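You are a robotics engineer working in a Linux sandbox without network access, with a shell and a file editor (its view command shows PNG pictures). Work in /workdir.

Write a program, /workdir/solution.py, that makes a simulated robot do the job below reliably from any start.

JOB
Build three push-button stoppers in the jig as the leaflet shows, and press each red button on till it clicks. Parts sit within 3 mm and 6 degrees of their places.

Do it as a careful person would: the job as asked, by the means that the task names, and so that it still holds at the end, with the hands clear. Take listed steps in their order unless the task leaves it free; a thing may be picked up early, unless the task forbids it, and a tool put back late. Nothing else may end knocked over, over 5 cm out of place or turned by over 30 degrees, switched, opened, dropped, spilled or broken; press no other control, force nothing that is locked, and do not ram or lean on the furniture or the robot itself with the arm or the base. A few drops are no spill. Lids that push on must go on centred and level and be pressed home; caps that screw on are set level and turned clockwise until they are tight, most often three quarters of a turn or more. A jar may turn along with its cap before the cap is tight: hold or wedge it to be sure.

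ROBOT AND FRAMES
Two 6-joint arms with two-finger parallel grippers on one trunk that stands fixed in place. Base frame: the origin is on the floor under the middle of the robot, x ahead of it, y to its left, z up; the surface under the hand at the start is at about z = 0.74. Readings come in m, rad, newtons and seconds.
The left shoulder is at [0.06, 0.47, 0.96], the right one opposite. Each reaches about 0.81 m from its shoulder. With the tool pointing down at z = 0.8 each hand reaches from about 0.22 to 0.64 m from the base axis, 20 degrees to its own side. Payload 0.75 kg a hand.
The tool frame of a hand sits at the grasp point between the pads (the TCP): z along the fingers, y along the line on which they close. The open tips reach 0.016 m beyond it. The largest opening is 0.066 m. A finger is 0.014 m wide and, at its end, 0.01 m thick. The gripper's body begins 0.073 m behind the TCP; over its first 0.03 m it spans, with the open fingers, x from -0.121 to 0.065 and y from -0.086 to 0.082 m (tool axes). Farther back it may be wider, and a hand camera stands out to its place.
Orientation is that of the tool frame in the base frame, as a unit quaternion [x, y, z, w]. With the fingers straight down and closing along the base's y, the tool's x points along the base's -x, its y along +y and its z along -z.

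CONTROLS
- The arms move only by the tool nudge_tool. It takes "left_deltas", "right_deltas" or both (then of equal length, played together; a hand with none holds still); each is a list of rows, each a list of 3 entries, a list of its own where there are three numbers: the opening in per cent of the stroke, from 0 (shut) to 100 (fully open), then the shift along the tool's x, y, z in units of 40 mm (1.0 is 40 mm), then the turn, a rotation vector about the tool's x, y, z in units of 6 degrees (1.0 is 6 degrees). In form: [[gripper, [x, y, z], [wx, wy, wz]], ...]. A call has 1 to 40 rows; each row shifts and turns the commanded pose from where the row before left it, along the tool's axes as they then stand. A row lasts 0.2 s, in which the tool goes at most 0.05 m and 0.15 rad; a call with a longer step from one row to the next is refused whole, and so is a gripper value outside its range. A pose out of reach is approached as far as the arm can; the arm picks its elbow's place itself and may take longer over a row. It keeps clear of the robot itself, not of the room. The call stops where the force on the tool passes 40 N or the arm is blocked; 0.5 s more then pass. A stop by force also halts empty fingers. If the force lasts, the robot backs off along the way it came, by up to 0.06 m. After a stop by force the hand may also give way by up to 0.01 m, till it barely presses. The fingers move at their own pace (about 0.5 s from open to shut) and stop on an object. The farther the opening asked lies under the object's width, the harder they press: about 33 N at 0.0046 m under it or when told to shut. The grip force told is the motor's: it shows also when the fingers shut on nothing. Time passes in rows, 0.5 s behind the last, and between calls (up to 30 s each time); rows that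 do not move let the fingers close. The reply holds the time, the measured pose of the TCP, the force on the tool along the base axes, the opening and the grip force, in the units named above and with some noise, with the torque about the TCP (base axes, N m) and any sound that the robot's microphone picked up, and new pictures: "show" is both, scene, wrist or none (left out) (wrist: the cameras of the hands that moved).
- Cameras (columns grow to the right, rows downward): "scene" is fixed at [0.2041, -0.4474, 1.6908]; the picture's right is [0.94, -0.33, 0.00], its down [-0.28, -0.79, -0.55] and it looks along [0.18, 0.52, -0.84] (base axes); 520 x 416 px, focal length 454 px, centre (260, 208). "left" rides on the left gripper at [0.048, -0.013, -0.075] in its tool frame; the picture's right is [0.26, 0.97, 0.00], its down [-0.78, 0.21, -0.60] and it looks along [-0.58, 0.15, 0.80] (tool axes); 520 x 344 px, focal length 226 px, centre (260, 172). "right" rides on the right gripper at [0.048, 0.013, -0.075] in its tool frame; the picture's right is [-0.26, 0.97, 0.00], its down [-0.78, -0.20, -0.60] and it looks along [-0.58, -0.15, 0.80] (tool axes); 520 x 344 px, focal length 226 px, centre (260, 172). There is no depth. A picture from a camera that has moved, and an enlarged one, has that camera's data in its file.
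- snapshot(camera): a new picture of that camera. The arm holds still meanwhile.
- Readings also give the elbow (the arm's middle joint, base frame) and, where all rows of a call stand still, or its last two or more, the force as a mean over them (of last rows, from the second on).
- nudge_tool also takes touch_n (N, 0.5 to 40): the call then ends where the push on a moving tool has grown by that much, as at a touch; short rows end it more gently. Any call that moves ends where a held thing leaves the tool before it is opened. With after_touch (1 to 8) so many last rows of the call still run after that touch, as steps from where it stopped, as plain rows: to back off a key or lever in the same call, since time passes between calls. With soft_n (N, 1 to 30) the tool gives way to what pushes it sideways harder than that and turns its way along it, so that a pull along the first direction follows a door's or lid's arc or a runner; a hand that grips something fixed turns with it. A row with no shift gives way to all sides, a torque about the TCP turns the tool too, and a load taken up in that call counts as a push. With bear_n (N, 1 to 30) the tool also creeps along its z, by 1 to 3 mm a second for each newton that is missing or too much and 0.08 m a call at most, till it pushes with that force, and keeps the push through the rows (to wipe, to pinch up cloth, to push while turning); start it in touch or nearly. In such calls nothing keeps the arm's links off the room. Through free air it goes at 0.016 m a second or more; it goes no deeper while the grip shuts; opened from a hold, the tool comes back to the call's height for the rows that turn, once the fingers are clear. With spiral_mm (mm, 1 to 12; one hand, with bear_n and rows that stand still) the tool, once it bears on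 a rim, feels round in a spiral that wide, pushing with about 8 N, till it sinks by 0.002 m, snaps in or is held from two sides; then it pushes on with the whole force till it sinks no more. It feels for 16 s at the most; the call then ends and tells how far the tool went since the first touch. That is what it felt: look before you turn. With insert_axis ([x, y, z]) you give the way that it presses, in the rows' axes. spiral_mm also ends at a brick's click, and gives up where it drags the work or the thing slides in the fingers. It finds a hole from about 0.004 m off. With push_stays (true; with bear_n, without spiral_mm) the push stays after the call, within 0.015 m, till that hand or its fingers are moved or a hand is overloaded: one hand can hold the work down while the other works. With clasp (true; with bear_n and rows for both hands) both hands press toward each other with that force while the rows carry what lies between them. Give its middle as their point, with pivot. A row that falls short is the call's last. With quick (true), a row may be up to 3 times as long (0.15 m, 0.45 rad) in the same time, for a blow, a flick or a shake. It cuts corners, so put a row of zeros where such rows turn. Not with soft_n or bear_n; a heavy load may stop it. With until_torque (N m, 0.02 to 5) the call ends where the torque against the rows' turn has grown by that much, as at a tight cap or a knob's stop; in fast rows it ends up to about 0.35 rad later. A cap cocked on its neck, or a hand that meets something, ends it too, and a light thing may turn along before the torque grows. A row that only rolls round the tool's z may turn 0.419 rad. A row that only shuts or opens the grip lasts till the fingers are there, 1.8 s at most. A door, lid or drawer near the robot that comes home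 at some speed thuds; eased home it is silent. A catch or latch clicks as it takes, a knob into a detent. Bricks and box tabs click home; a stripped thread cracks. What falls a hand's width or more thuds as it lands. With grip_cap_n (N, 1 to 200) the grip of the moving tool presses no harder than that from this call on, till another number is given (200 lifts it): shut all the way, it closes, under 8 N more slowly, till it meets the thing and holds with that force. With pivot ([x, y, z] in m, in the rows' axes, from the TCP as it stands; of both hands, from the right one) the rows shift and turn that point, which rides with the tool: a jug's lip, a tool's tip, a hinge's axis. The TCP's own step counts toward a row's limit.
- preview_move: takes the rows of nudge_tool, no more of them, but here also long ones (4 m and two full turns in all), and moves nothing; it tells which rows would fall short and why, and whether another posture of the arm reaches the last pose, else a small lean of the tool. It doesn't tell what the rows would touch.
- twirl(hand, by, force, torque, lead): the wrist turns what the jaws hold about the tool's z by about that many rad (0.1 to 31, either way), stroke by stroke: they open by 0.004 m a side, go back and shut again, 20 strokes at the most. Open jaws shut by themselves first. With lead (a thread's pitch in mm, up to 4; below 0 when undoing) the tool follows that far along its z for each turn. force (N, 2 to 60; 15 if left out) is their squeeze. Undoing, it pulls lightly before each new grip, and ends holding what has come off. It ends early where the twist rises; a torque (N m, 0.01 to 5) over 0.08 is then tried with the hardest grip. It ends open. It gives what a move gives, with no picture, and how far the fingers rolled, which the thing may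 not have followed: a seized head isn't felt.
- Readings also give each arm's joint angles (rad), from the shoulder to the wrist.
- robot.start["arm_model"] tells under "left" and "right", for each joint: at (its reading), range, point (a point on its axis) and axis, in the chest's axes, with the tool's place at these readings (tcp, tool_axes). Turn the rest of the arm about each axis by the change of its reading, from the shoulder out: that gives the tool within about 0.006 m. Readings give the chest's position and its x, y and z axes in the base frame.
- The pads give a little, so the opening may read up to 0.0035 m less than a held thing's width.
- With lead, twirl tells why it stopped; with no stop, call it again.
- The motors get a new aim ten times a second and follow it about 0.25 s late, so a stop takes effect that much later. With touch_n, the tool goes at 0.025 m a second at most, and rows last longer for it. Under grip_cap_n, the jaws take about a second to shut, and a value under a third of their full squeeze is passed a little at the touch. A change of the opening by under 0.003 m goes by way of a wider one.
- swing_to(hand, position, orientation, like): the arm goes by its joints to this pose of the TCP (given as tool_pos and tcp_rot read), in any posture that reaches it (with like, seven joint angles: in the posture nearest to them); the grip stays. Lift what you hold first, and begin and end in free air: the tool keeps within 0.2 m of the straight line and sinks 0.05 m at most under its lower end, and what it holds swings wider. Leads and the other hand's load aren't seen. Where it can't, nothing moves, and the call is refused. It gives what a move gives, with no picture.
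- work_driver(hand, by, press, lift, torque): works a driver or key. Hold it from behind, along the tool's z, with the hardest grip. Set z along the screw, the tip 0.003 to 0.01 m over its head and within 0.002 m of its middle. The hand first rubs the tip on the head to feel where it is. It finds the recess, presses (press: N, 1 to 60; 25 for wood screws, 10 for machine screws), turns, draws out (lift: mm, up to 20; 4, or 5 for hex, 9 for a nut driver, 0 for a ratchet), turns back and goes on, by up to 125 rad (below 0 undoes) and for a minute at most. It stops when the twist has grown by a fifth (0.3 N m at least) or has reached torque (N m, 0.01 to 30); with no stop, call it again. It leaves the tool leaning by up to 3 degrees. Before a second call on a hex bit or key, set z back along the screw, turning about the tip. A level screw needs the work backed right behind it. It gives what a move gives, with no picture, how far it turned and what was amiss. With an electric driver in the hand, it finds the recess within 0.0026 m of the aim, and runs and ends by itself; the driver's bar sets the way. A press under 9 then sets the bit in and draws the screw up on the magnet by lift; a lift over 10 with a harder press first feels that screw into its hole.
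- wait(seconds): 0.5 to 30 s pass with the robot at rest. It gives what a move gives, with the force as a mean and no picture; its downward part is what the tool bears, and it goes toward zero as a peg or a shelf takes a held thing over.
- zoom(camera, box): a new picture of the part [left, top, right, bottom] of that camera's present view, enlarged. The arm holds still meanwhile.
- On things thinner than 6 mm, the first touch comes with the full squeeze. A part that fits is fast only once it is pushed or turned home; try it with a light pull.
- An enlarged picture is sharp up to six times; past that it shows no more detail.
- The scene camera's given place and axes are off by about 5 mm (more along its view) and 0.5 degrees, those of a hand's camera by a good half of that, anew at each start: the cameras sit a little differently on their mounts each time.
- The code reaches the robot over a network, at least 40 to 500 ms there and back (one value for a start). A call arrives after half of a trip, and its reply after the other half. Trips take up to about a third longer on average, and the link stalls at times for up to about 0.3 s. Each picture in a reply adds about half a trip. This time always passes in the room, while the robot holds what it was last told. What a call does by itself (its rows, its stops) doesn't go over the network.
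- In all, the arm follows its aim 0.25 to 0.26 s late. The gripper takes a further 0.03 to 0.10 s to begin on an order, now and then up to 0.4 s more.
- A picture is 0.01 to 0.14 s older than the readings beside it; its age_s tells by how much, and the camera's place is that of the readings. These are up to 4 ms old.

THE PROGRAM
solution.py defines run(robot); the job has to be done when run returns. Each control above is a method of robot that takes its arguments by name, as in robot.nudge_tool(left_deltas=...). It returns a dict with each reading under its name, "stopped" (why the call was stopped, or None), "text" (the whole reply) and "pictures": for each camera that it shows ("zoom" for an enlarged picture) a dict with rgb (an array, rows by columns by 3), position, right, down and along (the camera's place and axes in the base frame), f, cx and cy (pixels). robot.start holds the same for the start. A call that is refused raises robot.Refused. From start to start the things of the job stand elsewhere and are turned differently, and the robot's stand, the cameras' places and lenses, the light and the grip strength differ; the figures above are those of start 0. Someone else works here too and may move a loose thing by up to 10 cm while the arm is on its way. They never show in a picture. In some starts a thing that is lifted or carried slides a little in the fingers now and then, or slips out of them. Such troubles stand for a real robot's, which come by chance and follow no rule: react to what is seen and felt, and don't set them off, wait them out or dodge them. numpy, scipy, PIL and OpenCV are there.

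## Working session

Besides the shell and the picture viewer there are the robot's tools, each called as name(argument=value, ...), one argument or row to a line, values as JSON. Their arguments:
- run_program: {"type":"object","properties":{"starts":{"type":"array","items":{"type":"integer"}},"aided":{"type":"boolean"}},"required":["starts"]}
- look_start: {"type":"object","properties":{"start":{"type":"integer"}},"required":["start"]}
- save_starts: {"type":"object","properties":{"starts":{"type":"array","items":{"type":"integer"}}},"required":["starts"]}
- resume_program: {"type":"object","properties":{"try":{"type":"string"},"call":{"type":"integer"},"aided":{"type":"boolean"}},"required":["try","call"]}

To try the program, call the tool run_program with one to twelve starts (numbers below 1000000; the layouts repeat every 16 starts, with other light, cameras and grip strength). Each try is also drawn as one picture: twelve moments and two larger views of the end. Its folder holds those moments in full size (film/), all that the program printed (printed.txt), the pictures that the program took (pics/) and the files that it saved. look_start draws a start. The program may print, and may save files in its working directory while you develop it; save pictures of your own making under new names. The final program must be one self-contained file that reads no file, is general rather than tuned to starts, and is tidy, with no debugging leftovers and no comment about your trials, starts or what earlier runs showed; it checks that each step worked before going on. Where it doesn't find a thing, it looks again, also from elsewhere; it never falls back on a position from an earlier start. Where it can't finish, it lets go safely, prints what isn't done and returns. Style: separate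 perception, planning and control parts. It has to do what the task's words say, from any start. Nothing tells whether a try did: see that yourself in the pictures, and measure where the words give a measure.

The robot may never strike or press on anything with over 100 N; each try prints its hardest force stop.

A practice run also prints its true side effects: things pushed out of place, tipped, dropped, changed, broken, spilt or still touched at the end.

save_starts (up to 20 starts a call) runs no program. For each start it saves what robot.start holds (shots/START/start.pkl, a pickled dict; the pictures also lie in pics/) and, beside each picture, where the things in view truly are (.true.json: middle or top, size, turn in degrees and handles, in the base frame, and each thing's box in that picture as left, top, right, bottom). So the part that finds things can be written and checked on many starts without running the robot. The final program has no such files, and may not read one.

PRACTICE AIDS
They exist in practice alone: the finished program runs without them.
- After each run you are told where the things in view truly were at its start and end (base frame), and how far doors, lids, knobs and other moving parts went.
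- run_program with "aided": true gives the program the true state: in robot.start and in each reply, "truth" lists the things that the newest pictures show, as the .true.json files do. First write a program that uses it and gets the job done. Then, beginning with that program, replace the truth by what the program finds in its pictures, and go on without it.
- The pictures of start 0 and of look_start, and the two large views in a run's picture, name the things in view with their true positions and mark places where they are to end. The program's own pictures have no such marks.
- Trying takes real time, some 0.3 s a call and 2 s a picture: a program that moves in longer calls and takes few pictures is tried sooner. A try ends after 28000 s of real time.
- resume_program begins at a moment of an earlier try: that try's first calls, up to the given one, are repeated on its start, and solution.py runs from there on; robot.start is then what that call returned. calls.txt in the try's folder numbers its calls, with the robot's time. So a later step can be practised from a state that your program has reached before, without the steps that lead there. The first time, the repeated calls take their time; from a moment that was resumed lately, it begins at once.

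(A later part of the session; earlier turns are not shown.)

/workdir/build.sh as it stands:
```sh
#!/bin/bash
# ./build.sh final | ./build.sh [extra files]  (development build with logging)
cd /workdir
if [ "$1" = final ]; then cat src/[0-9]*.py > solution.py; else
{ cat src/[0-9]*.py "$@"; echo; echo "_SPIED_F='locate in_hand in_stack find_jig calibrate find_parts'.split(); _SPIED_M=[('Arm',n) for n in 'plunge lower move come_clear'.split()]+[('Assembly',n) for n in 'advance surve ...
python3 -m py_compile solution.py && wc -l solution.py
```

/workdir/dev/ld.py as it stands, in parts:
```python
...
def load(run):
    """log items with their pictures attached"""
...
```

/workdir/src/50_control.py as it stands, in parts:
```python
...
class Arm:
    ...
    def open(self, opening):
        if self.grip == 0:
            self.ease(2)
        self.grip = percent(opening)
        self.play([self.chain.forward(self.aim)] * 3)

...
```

resume_program(
  try="047_start141",
  call=416,
)

```text
start 141: the program ran to its end; ended at 715 s after 2 calls; force stops 0; side effects: none; picture: runs/048_start141/film.png
truly, at the start (base frame, m): stopper valve middle [0.421, 0.362, 0.765], turned -53.0 degrees; valve seal middle [0.402, 0.286, 0.746], turned 0.0 degrees; stopper body middle [0.51, 0.058, 0.76], turned -33.0 degrees; button spring middle [0.459, -0.169, 0.751], turned -173.0 degrees; stopper valve middle [0.351, 0.195, 0.765], turned 163.0 degrees; valve seal middle [0.293, 0.107, 0.746], turned 140.0 degrees; stopper body middle [0.336, -0.286, 0.76], turned 59.0 degrees; button spring middle [0.509, -0.185, 0.751], turned 51.0 degrees; stopper valve middle [0.279, 0.191, 0.765], turned -84.0 degrees; valve seal middle [0.483, -0.035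, 0.746], turned -83.0 degrees; stopper body middle [0.297, -0.124, 0.76], turned 51.0 degrees; button spring middle [0.475, -0.305, 0.751], turned -43.0 degrees; push button middle [0.291, 0.028, 0.746], turned 119.0 degrees; push button middle [0.422, -0.258, 0.746], turned 6.0 degrees; push button middle [0.596, -0.32, 0.746], turned 1.0 degrees
truly, at the end (base frame, m): stopper valve middle [0.389, -0.145, 0.779], turned 178.0 degrees; valve seal middle [0.39, 0.025, 0.764], turned -28.0 degrees; stopper body middle [0.39, 0.026, 0.781], turned -44.0 degrees; stopper valve middle [0.391, -0.06, 0.779], turned 133.0 degrees; valve seal middle [0.389, -0.145, 0.764], turned 103.0 degrees; stopper body middle [0.391, -0.061, 0.781], turned 76.0 degrees; stopper valve middle [0.39, 0.026, 0.779], turned -84.0 degrees; valve seal middle [0.39, -0.06, 0.764], turned -78.0 degrees; stopper body middle [0.389, -0.146, 0.781], turned 56.0 degrees; button spring middle [0.39, 0.025, 0.786], turned -9.0 degrees; push button middle [0.39, 0.026, 0.804], turned 114.0 degrees; push button middle [0.391, -0.06, 0.804], turned 27.0 degrees; push button middle [0.389, -0.145, 0.804], turned 31.0 degrees; screw base middle [0.37, 0.64, 0.758], turned -90.0 degrees; ribbed pressure screw middle [0.325, 0.515, 0.753], turned -90.0 degrees
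```

resume_program(
  try="047_start133",
  call=484,
)

```text
start 133: the program ran to its end; ended at 921 s after 2 calls; force stops 0; side effects: none; picture: runs/049_start133/film.png
truly, at the start (base frame, m): stopper valve middle [0.379, 0.394, 0.765], turned 59.0 degrees; valve seal middle [0.304, 0.271, 0.746], turned -29.0 degrees; stopper body middle [0.302, 0.137, 0.76], turned -74.0 degrees; button spring middle [0.344, -0.23, 0.751], turned 162.0 degrees; stopper valve middle [0.406, 0.292, 0.765], turned -106.0 degrees; valve seal middle [0.458, 0.448, 0.746], turned -72.0 degrees; stopper body middle [0.509, 0.082, 0.76], turned -156.0 degrees; button spring middle [0.629, -0.085, 0.751], turned 160.0 degrees; stopper valve middle [0.596, 0.501, 0.765], turned -175.0 degrees; valve seal middle [0.672, 0.26, 0.746], turned -169.0 degrees; stopper body middle [0.553, -0.067, 0.76], turned -177.0 degrees; button spring middle [0.442, -0.195, 0.751], turned -9.0 degrees; push button middle [0.329, -0.151, 0.746], turned -159.0 degrees; push button middle [0.393, -0.127, 0.746], turned -174.0 degrees; push button middle [0.315, 0.061, 0.746], turned 83.0 degrees
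truly, at the end (base frame, m): stopper valve middle [0.391, 0.09, 0.779], turned 24.0 degrees; valve seal middle [0.391, 0.09, 0.764], turned -46.0 degrees; stopper body middle [0.39, 0.091, 0.781], turned -86.0 degrees; stopper valve middle [0.391, 0.175, 0.779], turned -121.0 degrees; valve seal middle [0.39, 0.175, 0.764], turned -111.0 degrees; stopper body middle [0.39, 0.175, 0.781], turned -158.0 degrees; valve seal middle [0.39, 0.005, 0.764], turned 136.0 degrees; stopper body middle [0.39, 0.005, 0.781], turned -162.0 degrees; push button middle [0.39, 0.005, 0.805], turned -156.0 degrees; push button middle [0.391, 0.09, 0.804], turned -131.0 degrees; push button middle [0.391, 0.175, 0.804], turned 55.0 degrees; ribbed pressure screw middle [0.325, 0.665, 0.753], turned -90.0 degrees; screw base middle [0.37, 0.79, 0.758], turned -90.0 degrees
```

```bash
cd /workdir && ./build.sh final && cmp solution.py tmp/final_047.py && echo restored
```

```text
1587 solution.py
restored
```

```bash
cd /workdir && awk '$1>=418{printf "%s:%s:%s ",$1,$2,substr($4,1,4)}' runs/047_start133/calls.txt; echo; cat runs/047_start133/printed.txt; ls runs/047_start133/film; python3 - <<'E'
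import glob,pickle,collections
# in logged runs: true heights of buttons over the jig, before and after that button's click
C=collections.Counter()
for run in sorted(glob.glob('runs/03[0578]_start*')+glob.glob('runs/028_start*')):
    L=pickle.load(open(run+'/log.pkl','rb')); snaps=0
    for n,kw,r in L:
        snaps+='snap' in (r.get('heard') or '')
        on=sorted(t['centre'][2] for t in r.get('truth') or [] if t['name']=='push button' and .79<t['centre'][2]<.808)
        if n=='zoom' and on and snaps==3: C.update(on)
print(C)
E
```

```text
418:791.4:nudg 419:792.5:nudg 420:793.7:nudg 421:794.6:swin 422:794.7:zoom 423:807.9:nudg 424:813.1:nudg 425:813.9:swin 426:814.1:zoom 427:815.6:nudg 428:816.7:nudg 429:818.3:nudg 430:820.4:nudg 431:820.5:zoom 432:822.7:nudg 433:825.3:nudg 434:826.2:swin 435:826.3:zoom 436:827.4:nudg 437:829.1:nudg 438:829.2:zoom 439:830.4:nudg 440:831.6:nudg 441:832.8:nudg 442:843.7:nudg 443:851.0:nudg 444:851.8:swin 445:851.9:zoom 446:853.5:nudg 447:854.5:nudg 448:856.2:nudg 449:858.2:nudg 450:858.3:zoom 451:860.5:nudg 452:864.4:nudg 453:865.2:swin 454:865.3:zoom 455:866.5:nudg 456:868.2:nudg 457:868.3:zoom 458:869.5:nudg 459:870.7:nudg 460:871.8:nudg 461:878.5:nudg 462:887.1:nudg 463:888.5:nudg 464:889.4:swin 465:889.5:zoom 466:891.1:nudg 467:892.2:nudg 468:893.8:nudg 469:896.0:nudg 470:896.1:zoom 471:898.2:nudg 472:903.5:nudg 473:904.3:swin 474:904.4:zoom 475:905.6:nudg 476:907.2:nudg 477:907.3:zoom 478:908.5:nudg 479:909.9:nudg 480:911.0:nudg 481:912.0:nudg 482:913.5:nudg 483:914.3:swin 484:920.4:nudg 
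Setback: there is no seal in the fingers.
All three stoppers are built and clicked.
00_0s.png
01_26s.png
02_80s.png
03_107s.png
04_160s.png
05_206s.png
06_302s.png
07_374s.png
08_523s.png
09_648s.png
10_856s.png
11_920s.png
Counter({0.804: 172})
```

```bash
cd /workdir
cmp solution.py tmp/final_047.py
```

```text
(no output)
```

run_program(
  starts=[143,144,145,146,147,148,149,150,151,152],
)

```text
start 143: the program ran to its end; ended at 1209 s after 557 calls; force stops 0; side effects: none; picture: runs/050_start143/film.png
truly, at the start (base frame, m): stopper valve middle [0.507, 0.115, 0.765], turned -61.0 degrees; valve seal middle [0.282, 0.025, 0.746], turned -173.0 degrees; stopper body middle [0.297, -0.109, 0.76], turned 114.0 degrees; button spring middle [0.587, 0.049, 0.751], turned -22.0 degrees; stopper valve middle [0.327, 0.249, 0.765], turned -175.0 degrees; valve seal middle [0.359, 0.174, 0.746], turned 47.0 degrees; stopper body middle [0.362, -0.288, 0.76], turned -168.0 degrees; button spring middle [0.475, -0.214, 0.751], turned 159.0 degrees; stopper valve middle [0.474, 0.19, 0.765], turned -3.0 degrees; valve seal middle [0.589, 0.271, 0.746], turned 5.0 degrees; stopper body middle [0.513, -0.05, 0.76], turned -129.0 degrees; button spring middle [0.436, -0.359, 0.751], turned -98.0 degrees; push button middle [0.602, -0.158, 0.746], turned 99.0 degrees; push button middle [0.473, -0.432, 0.746], turned -33.0 degrees; push button middle [0.301, -0.203, 0.746], turned -6.0 degrees
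truly, at the end (base frame, m): stopper body middle [0.391, -0.145, 0.781], turned 117.0 degrees; stopper body middle [0.39, -0.061, 0.781], turned -148.0 degrees; button spring middle [0.39, 0.024, 0.786], turned -176.0 degrees; stopper body middle [0.391, 0.025, 0.781], turned -115.0 degrees; push button middle [0.39, 0.025, 0.804], turned 126.0 degrees; push button middle [0.39, -0.061, 0.804], turned 13.0 degrees; push button middle [0.391, -0.145, 0.804], turned -10.0 degrees; ribbed pressure screw middle [0.325, 0.515, 0.753], turned -90.0 degrees; screw base middle [0.37, 0.64, 0.758], turned -90.0 degrees; silvered liner middle [0.54, 0.63, 0.829], turned 90.0 degrees; blue handled key middle [0.54, 0.495, 0.779], turned 0.0 degrees
Setback: no loose spring was found.
All three stoppers are built and clicked.

start 144: the program ran to its end; ended at 990 s after 466 calls; force stops 0; side effects: none; picture: runs/050_start144/film.png
truly, at the start (base frame, m): stopper valve middle [0.337, 0.426, 0.765], turned 36.0 degrees; valve seal middle [0.517, 0.176, 0.746], turned -111.0 degrees; stopper body middle [0.41, 0.278, 0.76], turned 9.0 degrees; button spring middle [0.396, -0.154, 0.751], turned -143.0 degrees; stopper valve middle [0.608, 0.211, 0.765], turned -72.0 degrees; valve seal middle [0.664, 0.324, 0.746], turned 94.0 degrees; stopper body middle [0.345, -0.078, 0.76], turned -3.0 degrees; button spring middle [0.558, -0.066, 0.751], turned 16.0 degrees; stopper valve middle [0.603, 0.054, 0.765], turned 33.0 degrees; valve seal middle [0.494, 0.297, 0.746], turned -173.0 degrees; stopper body middle [0.623, -0.222, 0.76], turned 177.0 degrees; button spring middle [0.394, -0.239, 0.751], turned -16.0 degrees; push button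 middle [0.351, -0.161, 0.746], turned -99.0 degrees; push button middle [0.461, -0.225, 0.746], turned 172.0 degrees
truly, at the end (base frame, m): stopper body middle [0.441, 0.124, 0.781], turned -4.0 degrees; valve seal middle [0.44, -0.045, 0.764], turned 58.0 degrees; stopper body middle [0.44, 0.041, 0.781], turned 10.0 degrees; push button middle [0.44, 0.125, 0.804], turned -46.0 degrees; ribbed pressure screw middle [0.375, 0.615, 0.753], turned -90.0 degrees; screw base middle [0.42, 0.74, 0.758], turned -90.0 degrees; blue handled key middle [0.59, 0.595, 0.779], turned 0.0 degrees; silvered liner middle [0.59, 0.73, 0.829], turned 90.0 degrees
Setback: there is no seal in the fingers.
All three stoppers are built and clicked.

start 145: the program ran to its end; ended at 776 s after 421 calls; force stops 0; side effects: none; picture: runs/050_start145/film.png
truly, at the start (base frame, m): stopper valve middle [0.479, 0.325, 0.765], turned 140.0 degrees; valve seal middle [0.503, 0.127, 0.746], turned 171.0 degrees; stopper body middle [0.311, 0.159, 0.76], turned -26.0 degrees; button spring middle [0.465, -0.046, 0.751], turned -4.0 degrees; stopper valve middle [0.499, 0.039, 0.765], turned -38.0 degrees; valve seal middle [0.421, 0.18, 0.746], turned -168.0 degrees; stopper body middle [0.499, -0.131, 0.76], turned 119.0 degrees; button spring middle [0.281, -0.117, 0.751], turned -113.0 degrees; stopper valve middle [0.574, 0.068, 0.765], turned 108.0 degrees; valve seal middle [0.332, 0.31, 0.746], turned -133.0 degrees; stopper body middle [0.528, -0.382, 0.76], turned -159.0 degrees; button spring middle [0.271, -0.347, 0.751], turned -24.0 degrees; push button middle [0.452, -0.289, 0.746], turned -95.0 degrees; push button middle [0.4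, -0.426, 0.746], turned 117.0 degrees; push button middle [0.335, -0.307, 0.746], turned -124.0 degrees; blue handled key middle [0.54, 0.495, 0.779], turned 0.0 degrees
truly, at the end (base frame, m): stopper valve middle [0.39, 0.026, 0.779], turned 106.0 degrees; valve seal middle [0.391, -0.145, 0.764], turned 99.0 degrees; stopper body middle [0.391, 0.025, 0.781], turned -29.0 degrees; button spring middle [0.391, 0.024, 0.786], turned 36.0 degrees; valve seal middle [0.39, -0.06, 0.764], turned 172.0 degrees; stopper body middle [0.391, -0.145, 0.781], turned 125.0 degrees; stopper body middle [0.391, -0.06, 0.781], turned -119.0 degrees; push button middle [0.39, 0.026, 0.804], turned -63.0 degrees; push button middle [0.391, -0.06, 0.804], turned 160.0 degrees; push button middle [0.391, -0.145, 0.804], turned -110.0 degrees; ribbed pressure screw middle [0.325, 0.515, 0.753], turned -90.0 degrees; screw base middle [0.37, 0.64, 0.758], turned -90.0 degrees; silvered liner middle [0.54, 0.63, 0.829], turned 90.0 degrees; blue handled key middle [0.54, 0.495, 0.779], turned 0.0 degrees
All three stoppers are built and clicked.

start 146: the program ran to its end; ended at 847 s after 450 calls; force stops 0; side effects: none; picture: runs/050_start146/film.png
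truly, at the start (base frame, m): stopper valve middle [0.524, 0.384, 0.765], turned 162.0 degrees; valve seal middle [0.27, 0.181, 0.746], turned 91.0 degrees; stopper body middle [0.462, 0.1, 0.76], turned -16.0 degrees; button spring middle [0.362, -0.147, 0.751], turned 171.0 degrees; stopper valve middle [0.433, 0.347, 0.765], turned 11.0 degrees; valve seal middle [0.344, 0.503, 0.746], turned -147.0 degrees; stopper body middle [0.482, 0.006, 0.76], turned -139.0 degrees; button spring middle [0.471, -0.223, 0.751], turned -115.0 degrees; stopper valve middle [0.532, 0.224, 0.765], turned 70.0 degrees; valve seal middle [0.433, 0.267, 0.746], turned -107.0 degrees; stopper body middle [0.467, -0.129, 0.76], turned -145.0 degrees; button spring middle [0.377, -0.198, 0.751], turned 103.0 degrees; push button middle [0.298, -0.201, 0.746], turned 42.0 degrees; push button middle [0.243, 0.072, 0.746], turned 39.0 degrees; push button middle [0.247, -0.301, 0.746], turned 79.0 degrees; blue handled key middle [0.49, 0.645, 0.779], turned 0.0 degrees
truly, at the end (base frame, m): stopper valve middle [0.34, 0.005, 0.779], turned 114.0 degrees; stopper body middle [0.34, 0.174, 0.781], turned -21.0 degrees; stopper valve middle [0.34, 0.174, 0.779], turned -16.0 degrees; stopper body middle [0.34, 0.09, 0.781], turned -145.0 degrees; button spring middle [0.339, 0.089, 0.786], turned -83.0 degrees; push button middle [0.34, 0.09, 0.804], turned 12.0 degrees; push button middle [0.34, 0.174, 0.804], turned -3.0 degrees; ribbed pressure screw middle [0.275, 0.665, 0.753], turned -90.0 degrees; blue handled key middle [0.49, 0.645, 0.779], turned 0.0 degrees; screw base middle [0.32, 0.79, 0.758], turned -90.0 degrees; silvered liner middle [0.49, 0.78, 0.829], turned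 90.0 degrees
All three stoppers are built and clicked.

start 147: the program ran to its end; ended at 1087 s after 606 calls; force stops 0; side effects: none; picture: runs/050_start147/film.png
truly, at the start (base frame, m): stopper valve middle [0.268, 0.215, 0.765], turned 121.0 degrees; valve seal middle [0.328, 0.319, 0.746], turned 58.0 degrees; stopper body middle [0.5, 0.028, 0.76], turned 75.0 degrees; button spring middle [0.294, -0.188, 0.751], turned 165.0 degrees; stopper valve middle [0.613, 0.359, 0.765], turned 157.0 degrees; valve seal middle [0.491, 0.178, 0.746], turned 65.0 degrees; stopper body middle [0.442, -0.154, 0.76], turned -104.0 degrees; button spring middle [0.444, -0.236, 0.751], turned 160.0 degrees; stopper valve middle [0.336, 0.476, 0.765], turned 36.0 degrees; valve seal middle [0.413, 0.247, 0.746], turned 101.0 degrees; stopper body middle [0.316, 0.123, 0.76], turned 111.0 degrees; button spring middle [0.261, -0.078, 0.751], turned 163.0 degrees; push button middle [0.569, -0.127, 0.746], turned -152.0 degrees; push button middle [0.299, 0.039, 0.746], turned 120.0 degrees; push button middle [0.367, -0.243, 0.746], turned 77.0 degrees
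truly, at the end (base frame, m): stopper body middle [0.39, 0.04, 0.781], turned 63.0 degrees; stopper body middle [0.39, -0.045, 0.781], turned -91.0 degrees; button spring middle [0.39, 0.041, 0.786], turned -176.0 degrees; stopper body middle [0.39, 0.125, 0.781], turned 88.0 degrees; push button middle [0.39, 0.04, 0.804], turned -131.0 degrees; push button middle [0.39, 0.125, 0.804], turned 120.0 degrees; ribbed pressure screw middle [0.325, 0.615, 0.753], turned -90.0 degrees; blue handled key middle [0.54, 0.595, 0.779], turned 0.0 degrees; screw base middle [0.37, 0.74, 0.758], turned -90.0 degrees; silvered liner middle [0.54, 0.73, 0.829], turned 90.0 degrees
Setback: there is no spring in the fingers.
Setback: a spring does not go into its place.
All three stoppers are built and clicked.

start 148: the program ran to its end; ended at 997 s after 486 calls; force stops 0; side effects: none; picture: runs/050_start148/film.png
truly, at the start (base frame, m): stopper valve middle [0.468, 0.397, 0.765], turned 146.0 degrees; valve seal middle [0.345, 0.375, 0.746], turned 78.0 degrees; stopper body middle [0.567, 0.15, 0.76], turned 161.0 degrees; button spring middle [0.341, -0.124, 0.751], turned 4.0 degrees; stopper valve middle [0.33, 0.459, 0.765], turned 148.0 degrees; valve seal middle [0.466, 0.481, 0.746], turned -170.0 degrees; stopper body middle [0.296, 0.251, 0.76], turned -79.0 degrees; button spring middle [0.498, 0.104, 0.751], turned 30.0 degrees; stopper valve middle [0.296, 0.043, 0.765], turned 53.0 degrees; valve seal middle [0.306, 0.118, 0.746], turned 24.0 degrees; stopper body middle [0.524, -0.082, 0.76], turned 151.0 degrees; button spring middle [0.296, -0.101, 0.751], turned -128.0 degrees; push button middle [0.543, 0.033,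 0.746], turned 128.0 degrees; push button middle [0.482, 0.21, 0.746], turned -53.0 degrees; push button middle [0.406, -0.08, 0.746], turned 5.0 degrees; leaflet middle [0.778, 0.153, 0.873], turned -101.0 degrees
truly, at the end (base frame, m): stopper body middle [0.39, 0.225, 0.781], turned 147.0 degrees; valve seal middle [0.389, 0.141, 0.764], turned 145.0 degrees; stopper body middle [0.389, 0.14, 0.781], turned -85.0 degrees; button spring middle [0.389, 0.142, 0.786], turned 27.0 degrees; stopper body middle [0.39, 0.055, 0.781], turned 168.0 degrees; push button middle [0.389, 0.14, 0.804], turned 125.0 degrees; push button middle [0.391, 0.225, 0.804], turned -58.0 degrees; push button middle [0.39, 0.055, 0.804], turned 14.0 degrees; ribbed pressure screw middle [0.325, 0.715, 0.753], turned -90.0 degrees; blue handled key middle [0.54, 0.695, 0.779], turned 0.0 degrees; screw base middle [0.37, 0.84, 0.758], turned -90.0 degrees; silvered liner middle [0.54, 0.83, 0.829], turned 90.0 degrees
Setback: a body is not where it was.
All three stoppers are built and clicked.

start 149: the program ran to its end; ended at 785 s after 435 calls; force stops 0; side effects: none; picture: runs/050_start149/film.png
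truly, at the start (base frame, m): stopper valve middle [0.379, 0.394, 0.765], turned 59.0 degrees; valve seal middle [0.304, 0.271, 0.746], turned -29.0 degrees; stopper body middle [0.302, 0.137, 0.76], turned -74.0 degrees; button spring middle [0.344, -0.23, 0.751], turned 162.0 degrees; stopper valve middle [0.406, 0.292, 0.765], turned -106.0 degrees; valve seal middle [0.459, 0.448, 0.746], turned -72.0 degrees; stopper body middle [0.509, 0.082, 0.76], turned -156.0 degrees; button spring middle [0.629, -0.085, 0.751], turned 160.0 degrees; stopper valve middle [0.597, 0.5, 0.765], turned -175.0 degrees; valve seal middle [0.672, 0.26, 0.746], turned -169.0 degrees; stopper body middle [0.553, -0.067, 0.76], turned -177.0 degrees; button spring middle [0.442, -0.196, 0.751], turned -9.0 degrees; push button middle [0.329, -0.151, 0.746], turned -159.0 degrees; push button middle [0.393, -0.127, 0.746], turned -174.0 degrees; push button middle [0.315, 0.06, 0.746], turned 83.0 degrees
truly, at the end (base frame, m): stopper body middle [0.389, 0.089, 0.781], turned -84.0 degrees; valve seal middle [0.39, 0.089, 0.764], turned -118.0 degrees; stopper body middle [0.389, 0.175, 0.781], turned -156.0 degrees; stopper valve middle [0.39, 0.005, 0.779], turned 126.0 degrees; valve seal middle [0.39, 0.005, 0.764], turned 139.0 degrees; stopper body middle [0.391, 0.005, 0.781], turned -161.0 degrees; button spring middle [0.39, 0.089, 0.786], turned 45.0 degrees; push button middle [0.39, 0.005, 0.804], turned -155.0 degrees; push button middle [0.39, 0.09, 0.804], turned -131.0 degrees; push button middle [0.389, 0.175, 0.804], turned 55.0 degrees; ribbed pressure screw middle [0.325, 0.665, 0.753], turned -90.0 degrees; blue handled key middle [0.54, 0.645, 0.779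], turned 0.0 degrees; screw base middle [0.37, 0.79, 0.758], turned -90.0 degrees; silvered liner middle [0.54, 0.78, 0.829], turned 90.0 degrees
All three stoppers are built and clicked.

start 150: the program ran to its end; ended at 748 s after 420 calls; force stops 0; side effects: none; picture: runs/050_start150/film.png
truly, at the start (base frame, m): stopper valve middle [0.423, 0.26, 0.765], turned -169.0 degrees; valve seal middle [0.468, 0.187, 0.746], turned 84.0 degrees; stopper body middle [0.551, 0.039, 0.76], turned 84.0 degrees; button spring middle [0.617, -0.225, 0.751], turned 176.0 degrees; stopper valve middle [0.34, 0.158, 0.765], turned -149.0 degrees; valve seal middle [0.345, -0.026, 0.746], turned -59.0 degrees; stopper body middle [0.565, -0.055, 0.76], turned -130.0 degrees; button spring middle [0.562, -0.301, 0.751], turned 14.0 degrees; stopper valve middle [0.441, 0.346, 0.765], turned -70.0 degrees; valve seal middle [0.591, 0.138, 0.746], turned -45.0 degrees; stopper body middle [0.583, -0.16, 0.76], turned 7.0 degrees; button spring middle [0.468, -0.252, 0.751], turned -69.0 degrees; push button middle [0.502, -0.177, 0.746], turned 27.0 degrees; push button middle [0.41, -0.313, 0.746], turned 161.0 degrees; push button middle [0.376, -0.14, 0.746], turned 155.0 degrees
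truly, at the end (base frame, m): valve seal middle [0.44, 0.075, 0.764], turned 74.0 degrees; stopper body middle [0.44, 0.075, 0.781], turned 80.0 degrees; button spring middle [0.44, 0.076, 0.786], turned -155.0 degrees; stopper valve middle [0.44, 0.076, 0.779], turned -98.0 degrees; valve seal middle [0.44, -0.009, 0.764], turned -80.0 degrees; push button middle [0.44, 0.076, 0.804], turned -165.0 degrees; ribbed pressure screw middle [0.375, 0.565, 0.753], turned -90.0 degrees; screw base middle [0.42, 0.69, 0.758], turned -90.0 degrees; blue handled key middle [0.59, 0.545, 0.779], turned 0.0 degrees; silvered liner middle [0.59, 0.68, 0.829], turned 90.0 degrees; parts block middle [0.352, 0.88, 0.746], turned -90.0 degrees
All three stoppers are built and clicked.

start 151: the program ran to its end; ended at 941 s after 526 calls; force stops 0; side effects: none; picture: runs/050_start151/film.png
truly, at the start (base frame, m): stopper valve middle [0.609, -0.07, 0.765], turned -98.0 degrees; valve seal middle [0.307, 0.2, 0.746], turned 70.0 degrees; stopper body middle [0.493, -0.102, 0.76], turned -73.0 degrees; button spring middle [0.492, -0.167, 0.751], turned 7.0 degrees; stopper valve middle [0.341, 0.117, 0.765], turned -83.0 degrees; valve seal middle [0.419, 0.198, 0.746], turned 75.0 degrees; stopper body middle [0.311, -0.186, 0.76], turned -85.0 degrees; button spring middle [0.546, -0.213, 0.751], turned 172.0 degrees; stopper valve middle [0.291, -0.01, 0.765], turned -134.0 degrees; valve seal middle [0.6, 0.2, 0.746], turned 27.0 degrees; stopper body middle [0.481, -0.391, 0.76], turned -133.0 degrees; button spring middle [0.582, -0.496, 0.751], turned 159.0 degrees; push button middle [0.593, -0.174, 0.746], turned 82.0 degrees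; push button middle [0.319, -0.452, 0.746], turned -152.0 degrees; push button middle [0.286, -0.312, 0.746], turned 158.0 degrees; ribbed pressure screw middle [0.325, 0.415, 0.753], turned -90.0 degrees
truly, at the end (base frame, m): stopper body middle [0.391, -0.244, 0.781], turned -78.0 degrees; valve seal middle [0.389, -0.16, 0.764], turned 31.0 degrees; stopper body middle [0.391, -0.075, 0.781], turned -55.0 degrees; valve seal middle [0.391, -0.075, 0.764], turned 10.0 degrees; stopper body middle [0.389, -0.16, 0.781], turned -100.0 degrees; button spring middle [0.391, -0.074, 0.786], turned -150.0 degrees; push button middle [0.391, -0.075, 0.804], turned 103.0 degrees; push button middle [0.391, -0.245, 0.804], turned -122.0 degrees; push button middle [0.39, -0.16, 0.804], turned 167.0 degrees; screw base middle [0.37, 0.54, 0.758], turned -90.0 degrees; ribbed pressure screw middle [0.325, 0.415, 0.753], turned -90.0 degrees; silvered liner middle [0.54, 0.53, 0.829], turned 90.0 degrees; blue handled key middle [0.54, 0.395, 0.779], turned 0.0 degrees
Setback: a valve is not where it was.
All three stoppers are built and clicked.

start 152: the program ran to its end; ended at 828 s after 420 calls; force stops 0; side effects: none; picture: runs/050_start152/film.png
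truly, at the start (base frame, m): stopper valve middle [0.299, 0.336, 0.765], turned -7.0 degrees; valve seal middle [0.543, 0.416, 0.746], turned -176.0 degrees; stopper body middle [0.272, 0.14, 0.76], turned 150.0 degrees; button spring middle [0.312, 0.037, 0.751], turned 153.0 degrees; stopper valve middle [0.455, 0.241, 0.765], turned 17.0 degrees; valve seal middle [0.494, 0.009, 0.746], turned 49.0 degrees; stopper body middle [0.597, -0.145, 0.76], turned -12.0 degrees; button spring middle [0.28, -0.262, 0.751], turned 179.0 degrees; stopper valve middle [0.487, 0.099, 0.765], turned -102.0 degrees; valve seal middle [0.453, 0.309, 0.746], turned 84.0 degrees; stopper body middle [0.585, 0.032, 0.76], turned 179.0 degrees; button spring middle [0.579, -0.025, 0.751], turned 164.0 degrees; push button middle [0.386, -0.327, 0.746], turned -42.0 degrees; push button middle [0.343, -0.171, 0.746], turned -71.0 degrees; push button middle [0.546, -0.259, 0.746], turned -101.0 degrees
truly, at the end (base frame, m): valve seal middle [0.39, 0.041, 0.764], turned 137.0 degrees; stopper body middle [0.39, 0.124, 0.781], turned 147.0 degrees; stopper body middle [0.39, 0.04, 0.781], turned 13.0 degrees; stopper valve middle [0.39, 0.125, 0.779], turned -108.0 degrees; valve seal middle [0.39, 0.125, 0.764], turned 60.0 degrees; button spring middle [0.389, 0.124, 0.786], turned -176.0 degrees; push button middle [0.39, 0.041, 0.804], turned -60.0 degrees; push button middle [0.39, 0.125, 0.804], turned -93.0 degrees; blue handled key middle [0.54, 0.595, 0.779], turned 0.0 degrees; screw base middle [0.37, 0.74, 0.758], turned -90.0 degrees; silvered liner middle [0.54, 0.73, 0.829], turned 90.0 degrees
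All three stoppers are built and clicked.
```

```bash
cd /workdir
python3 - <<'E'
import cv2,glob,numpy as np
ims=[]
for n in (144,146,147,150,152):
    F=sorted(glob.glob('runs/050_start%d/film/*.png'%n)); im=cv2.imread(F[-1]); im=cv2.resize(im,(520,416)); cv2.putText(im,str(n),(4,20),0,.7,(0,255,255),2); ims.append(im)
ims.append(0*im)
cv2.imwrite('tmp/b.png',np.vstack([np.hstack(ims[:3]),np.hstack(ims[3:])]))
E
```

```text
(no output)
```

View /workdir/tmp/b.png

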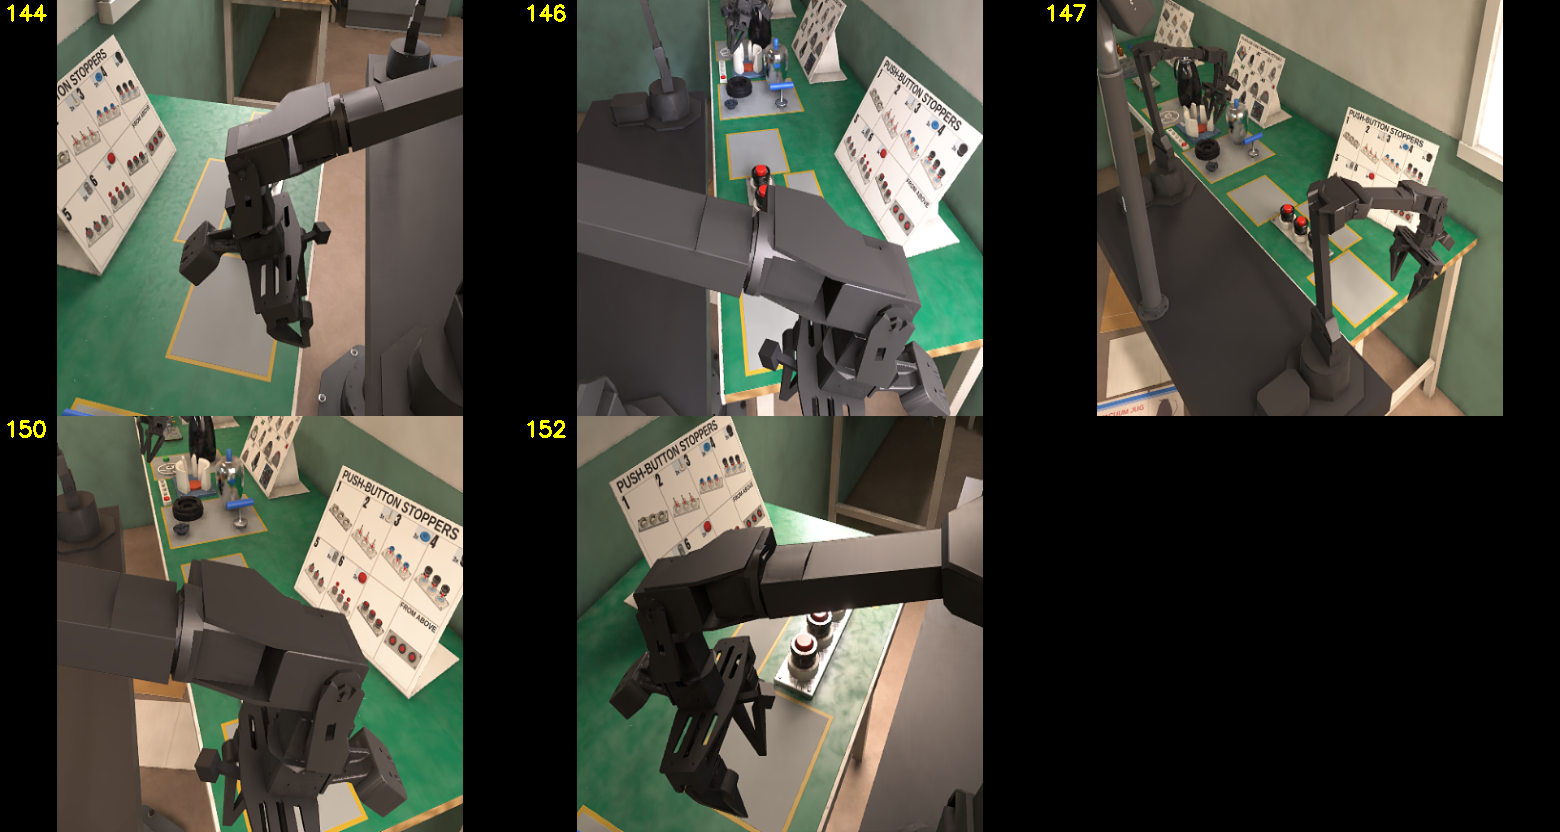

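```bash
cd /workdir; awk '$1>=270 && $1<=545 && ($4=="zoom"||$4=="snapshot"){printf "%s%s ",$1,substr($4,1,1)}' runs/050_start147/calls.txt; echo; python3 - <<'E'
import glob,cv2,numpy as np
run='runs/050_start147'
C=[l.split() for l in open(run+'/calls.txt') if l[0].isdigit()]; P=[(int(c[0]),c[3]) for c in C if c[3] in('zoom','snapshot')]
F=dict(zip([p[0] for p in P],sorted(glob.glob(run+'/pics/*.png'))[-len(P):]))
Z=[c for c,k in P if k=='zoom' and 340<c<545]; ims=[]
for c in Z[:48]:
    im=cv2.resize(cv2.imread(F[c]),(225,149),interpolation=cv2.INTER_AREA); cv2.putText(im,'c%d'%c,(4,14),0,.5,(0,255,255),1); ims.append(im)
while len(ims)%8: ims.append(0*im)
cv2.imwrite('tmp/a.png',np.vstack([np.hstack(ims[i:i+8]) for i in range(0,len(ims),8)]))
E
```

```text
274z 277z 282z 286z 289z 297z 301z 306z 310z 313z 319z 323z 334s 336s 338s 340s 342s 344s 346s 348s 351s 353s 355s 357s 359s 361s 363z 365z 368z 373z 377z 380z 386z 390z 395z 399z 402z 406z 409z 413z 416z 420z 423z 427z 430z 434z 437z 441z 444z 448z 451z 455z 458z 462z 465z 469z 472z 476z 479z 484z 487z 494s 496s 498s 500s 502s 504s 506s 508s 511s 513s 515s 517s 519s 521s 523z 527z 532z 536z 539z 545z 
```

View /workdir/tmp/a.png

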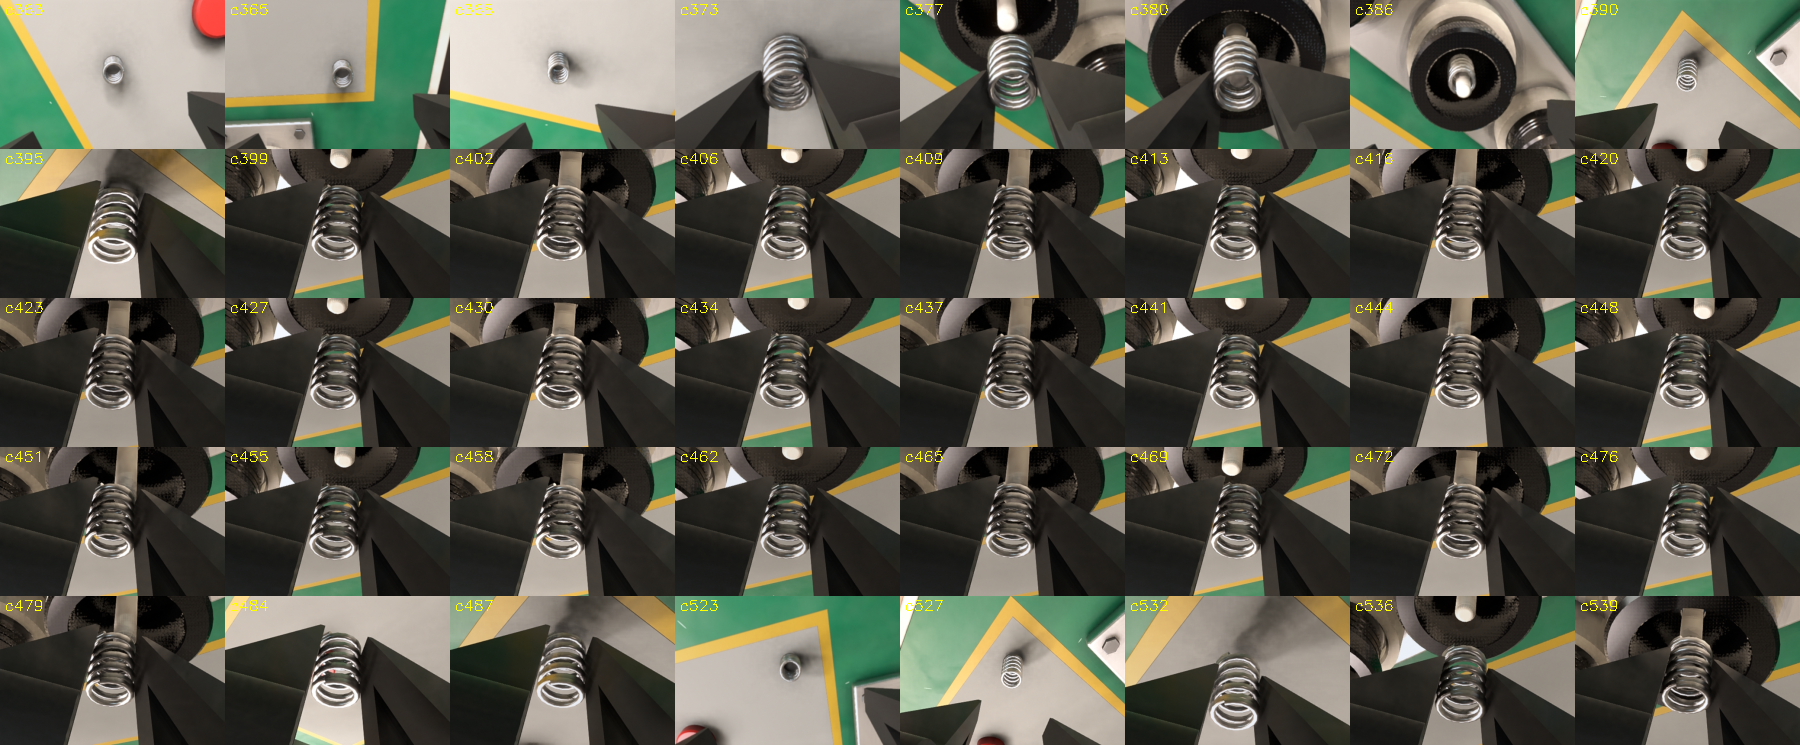

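```bash
cd /workdir; wc -l src/*.py; cmp solution.py tmp/final_047.py && echo same
```

```text
   25 src/00_head.py
  129 src/10_things.py
  186 src/20_robot.py
  465 src/30_perception.py
  219 src/40_planning.py
  173 src/50_control.py
  213 src/55_handling.py
  177 src/60_job.py
 1587 total
same
```

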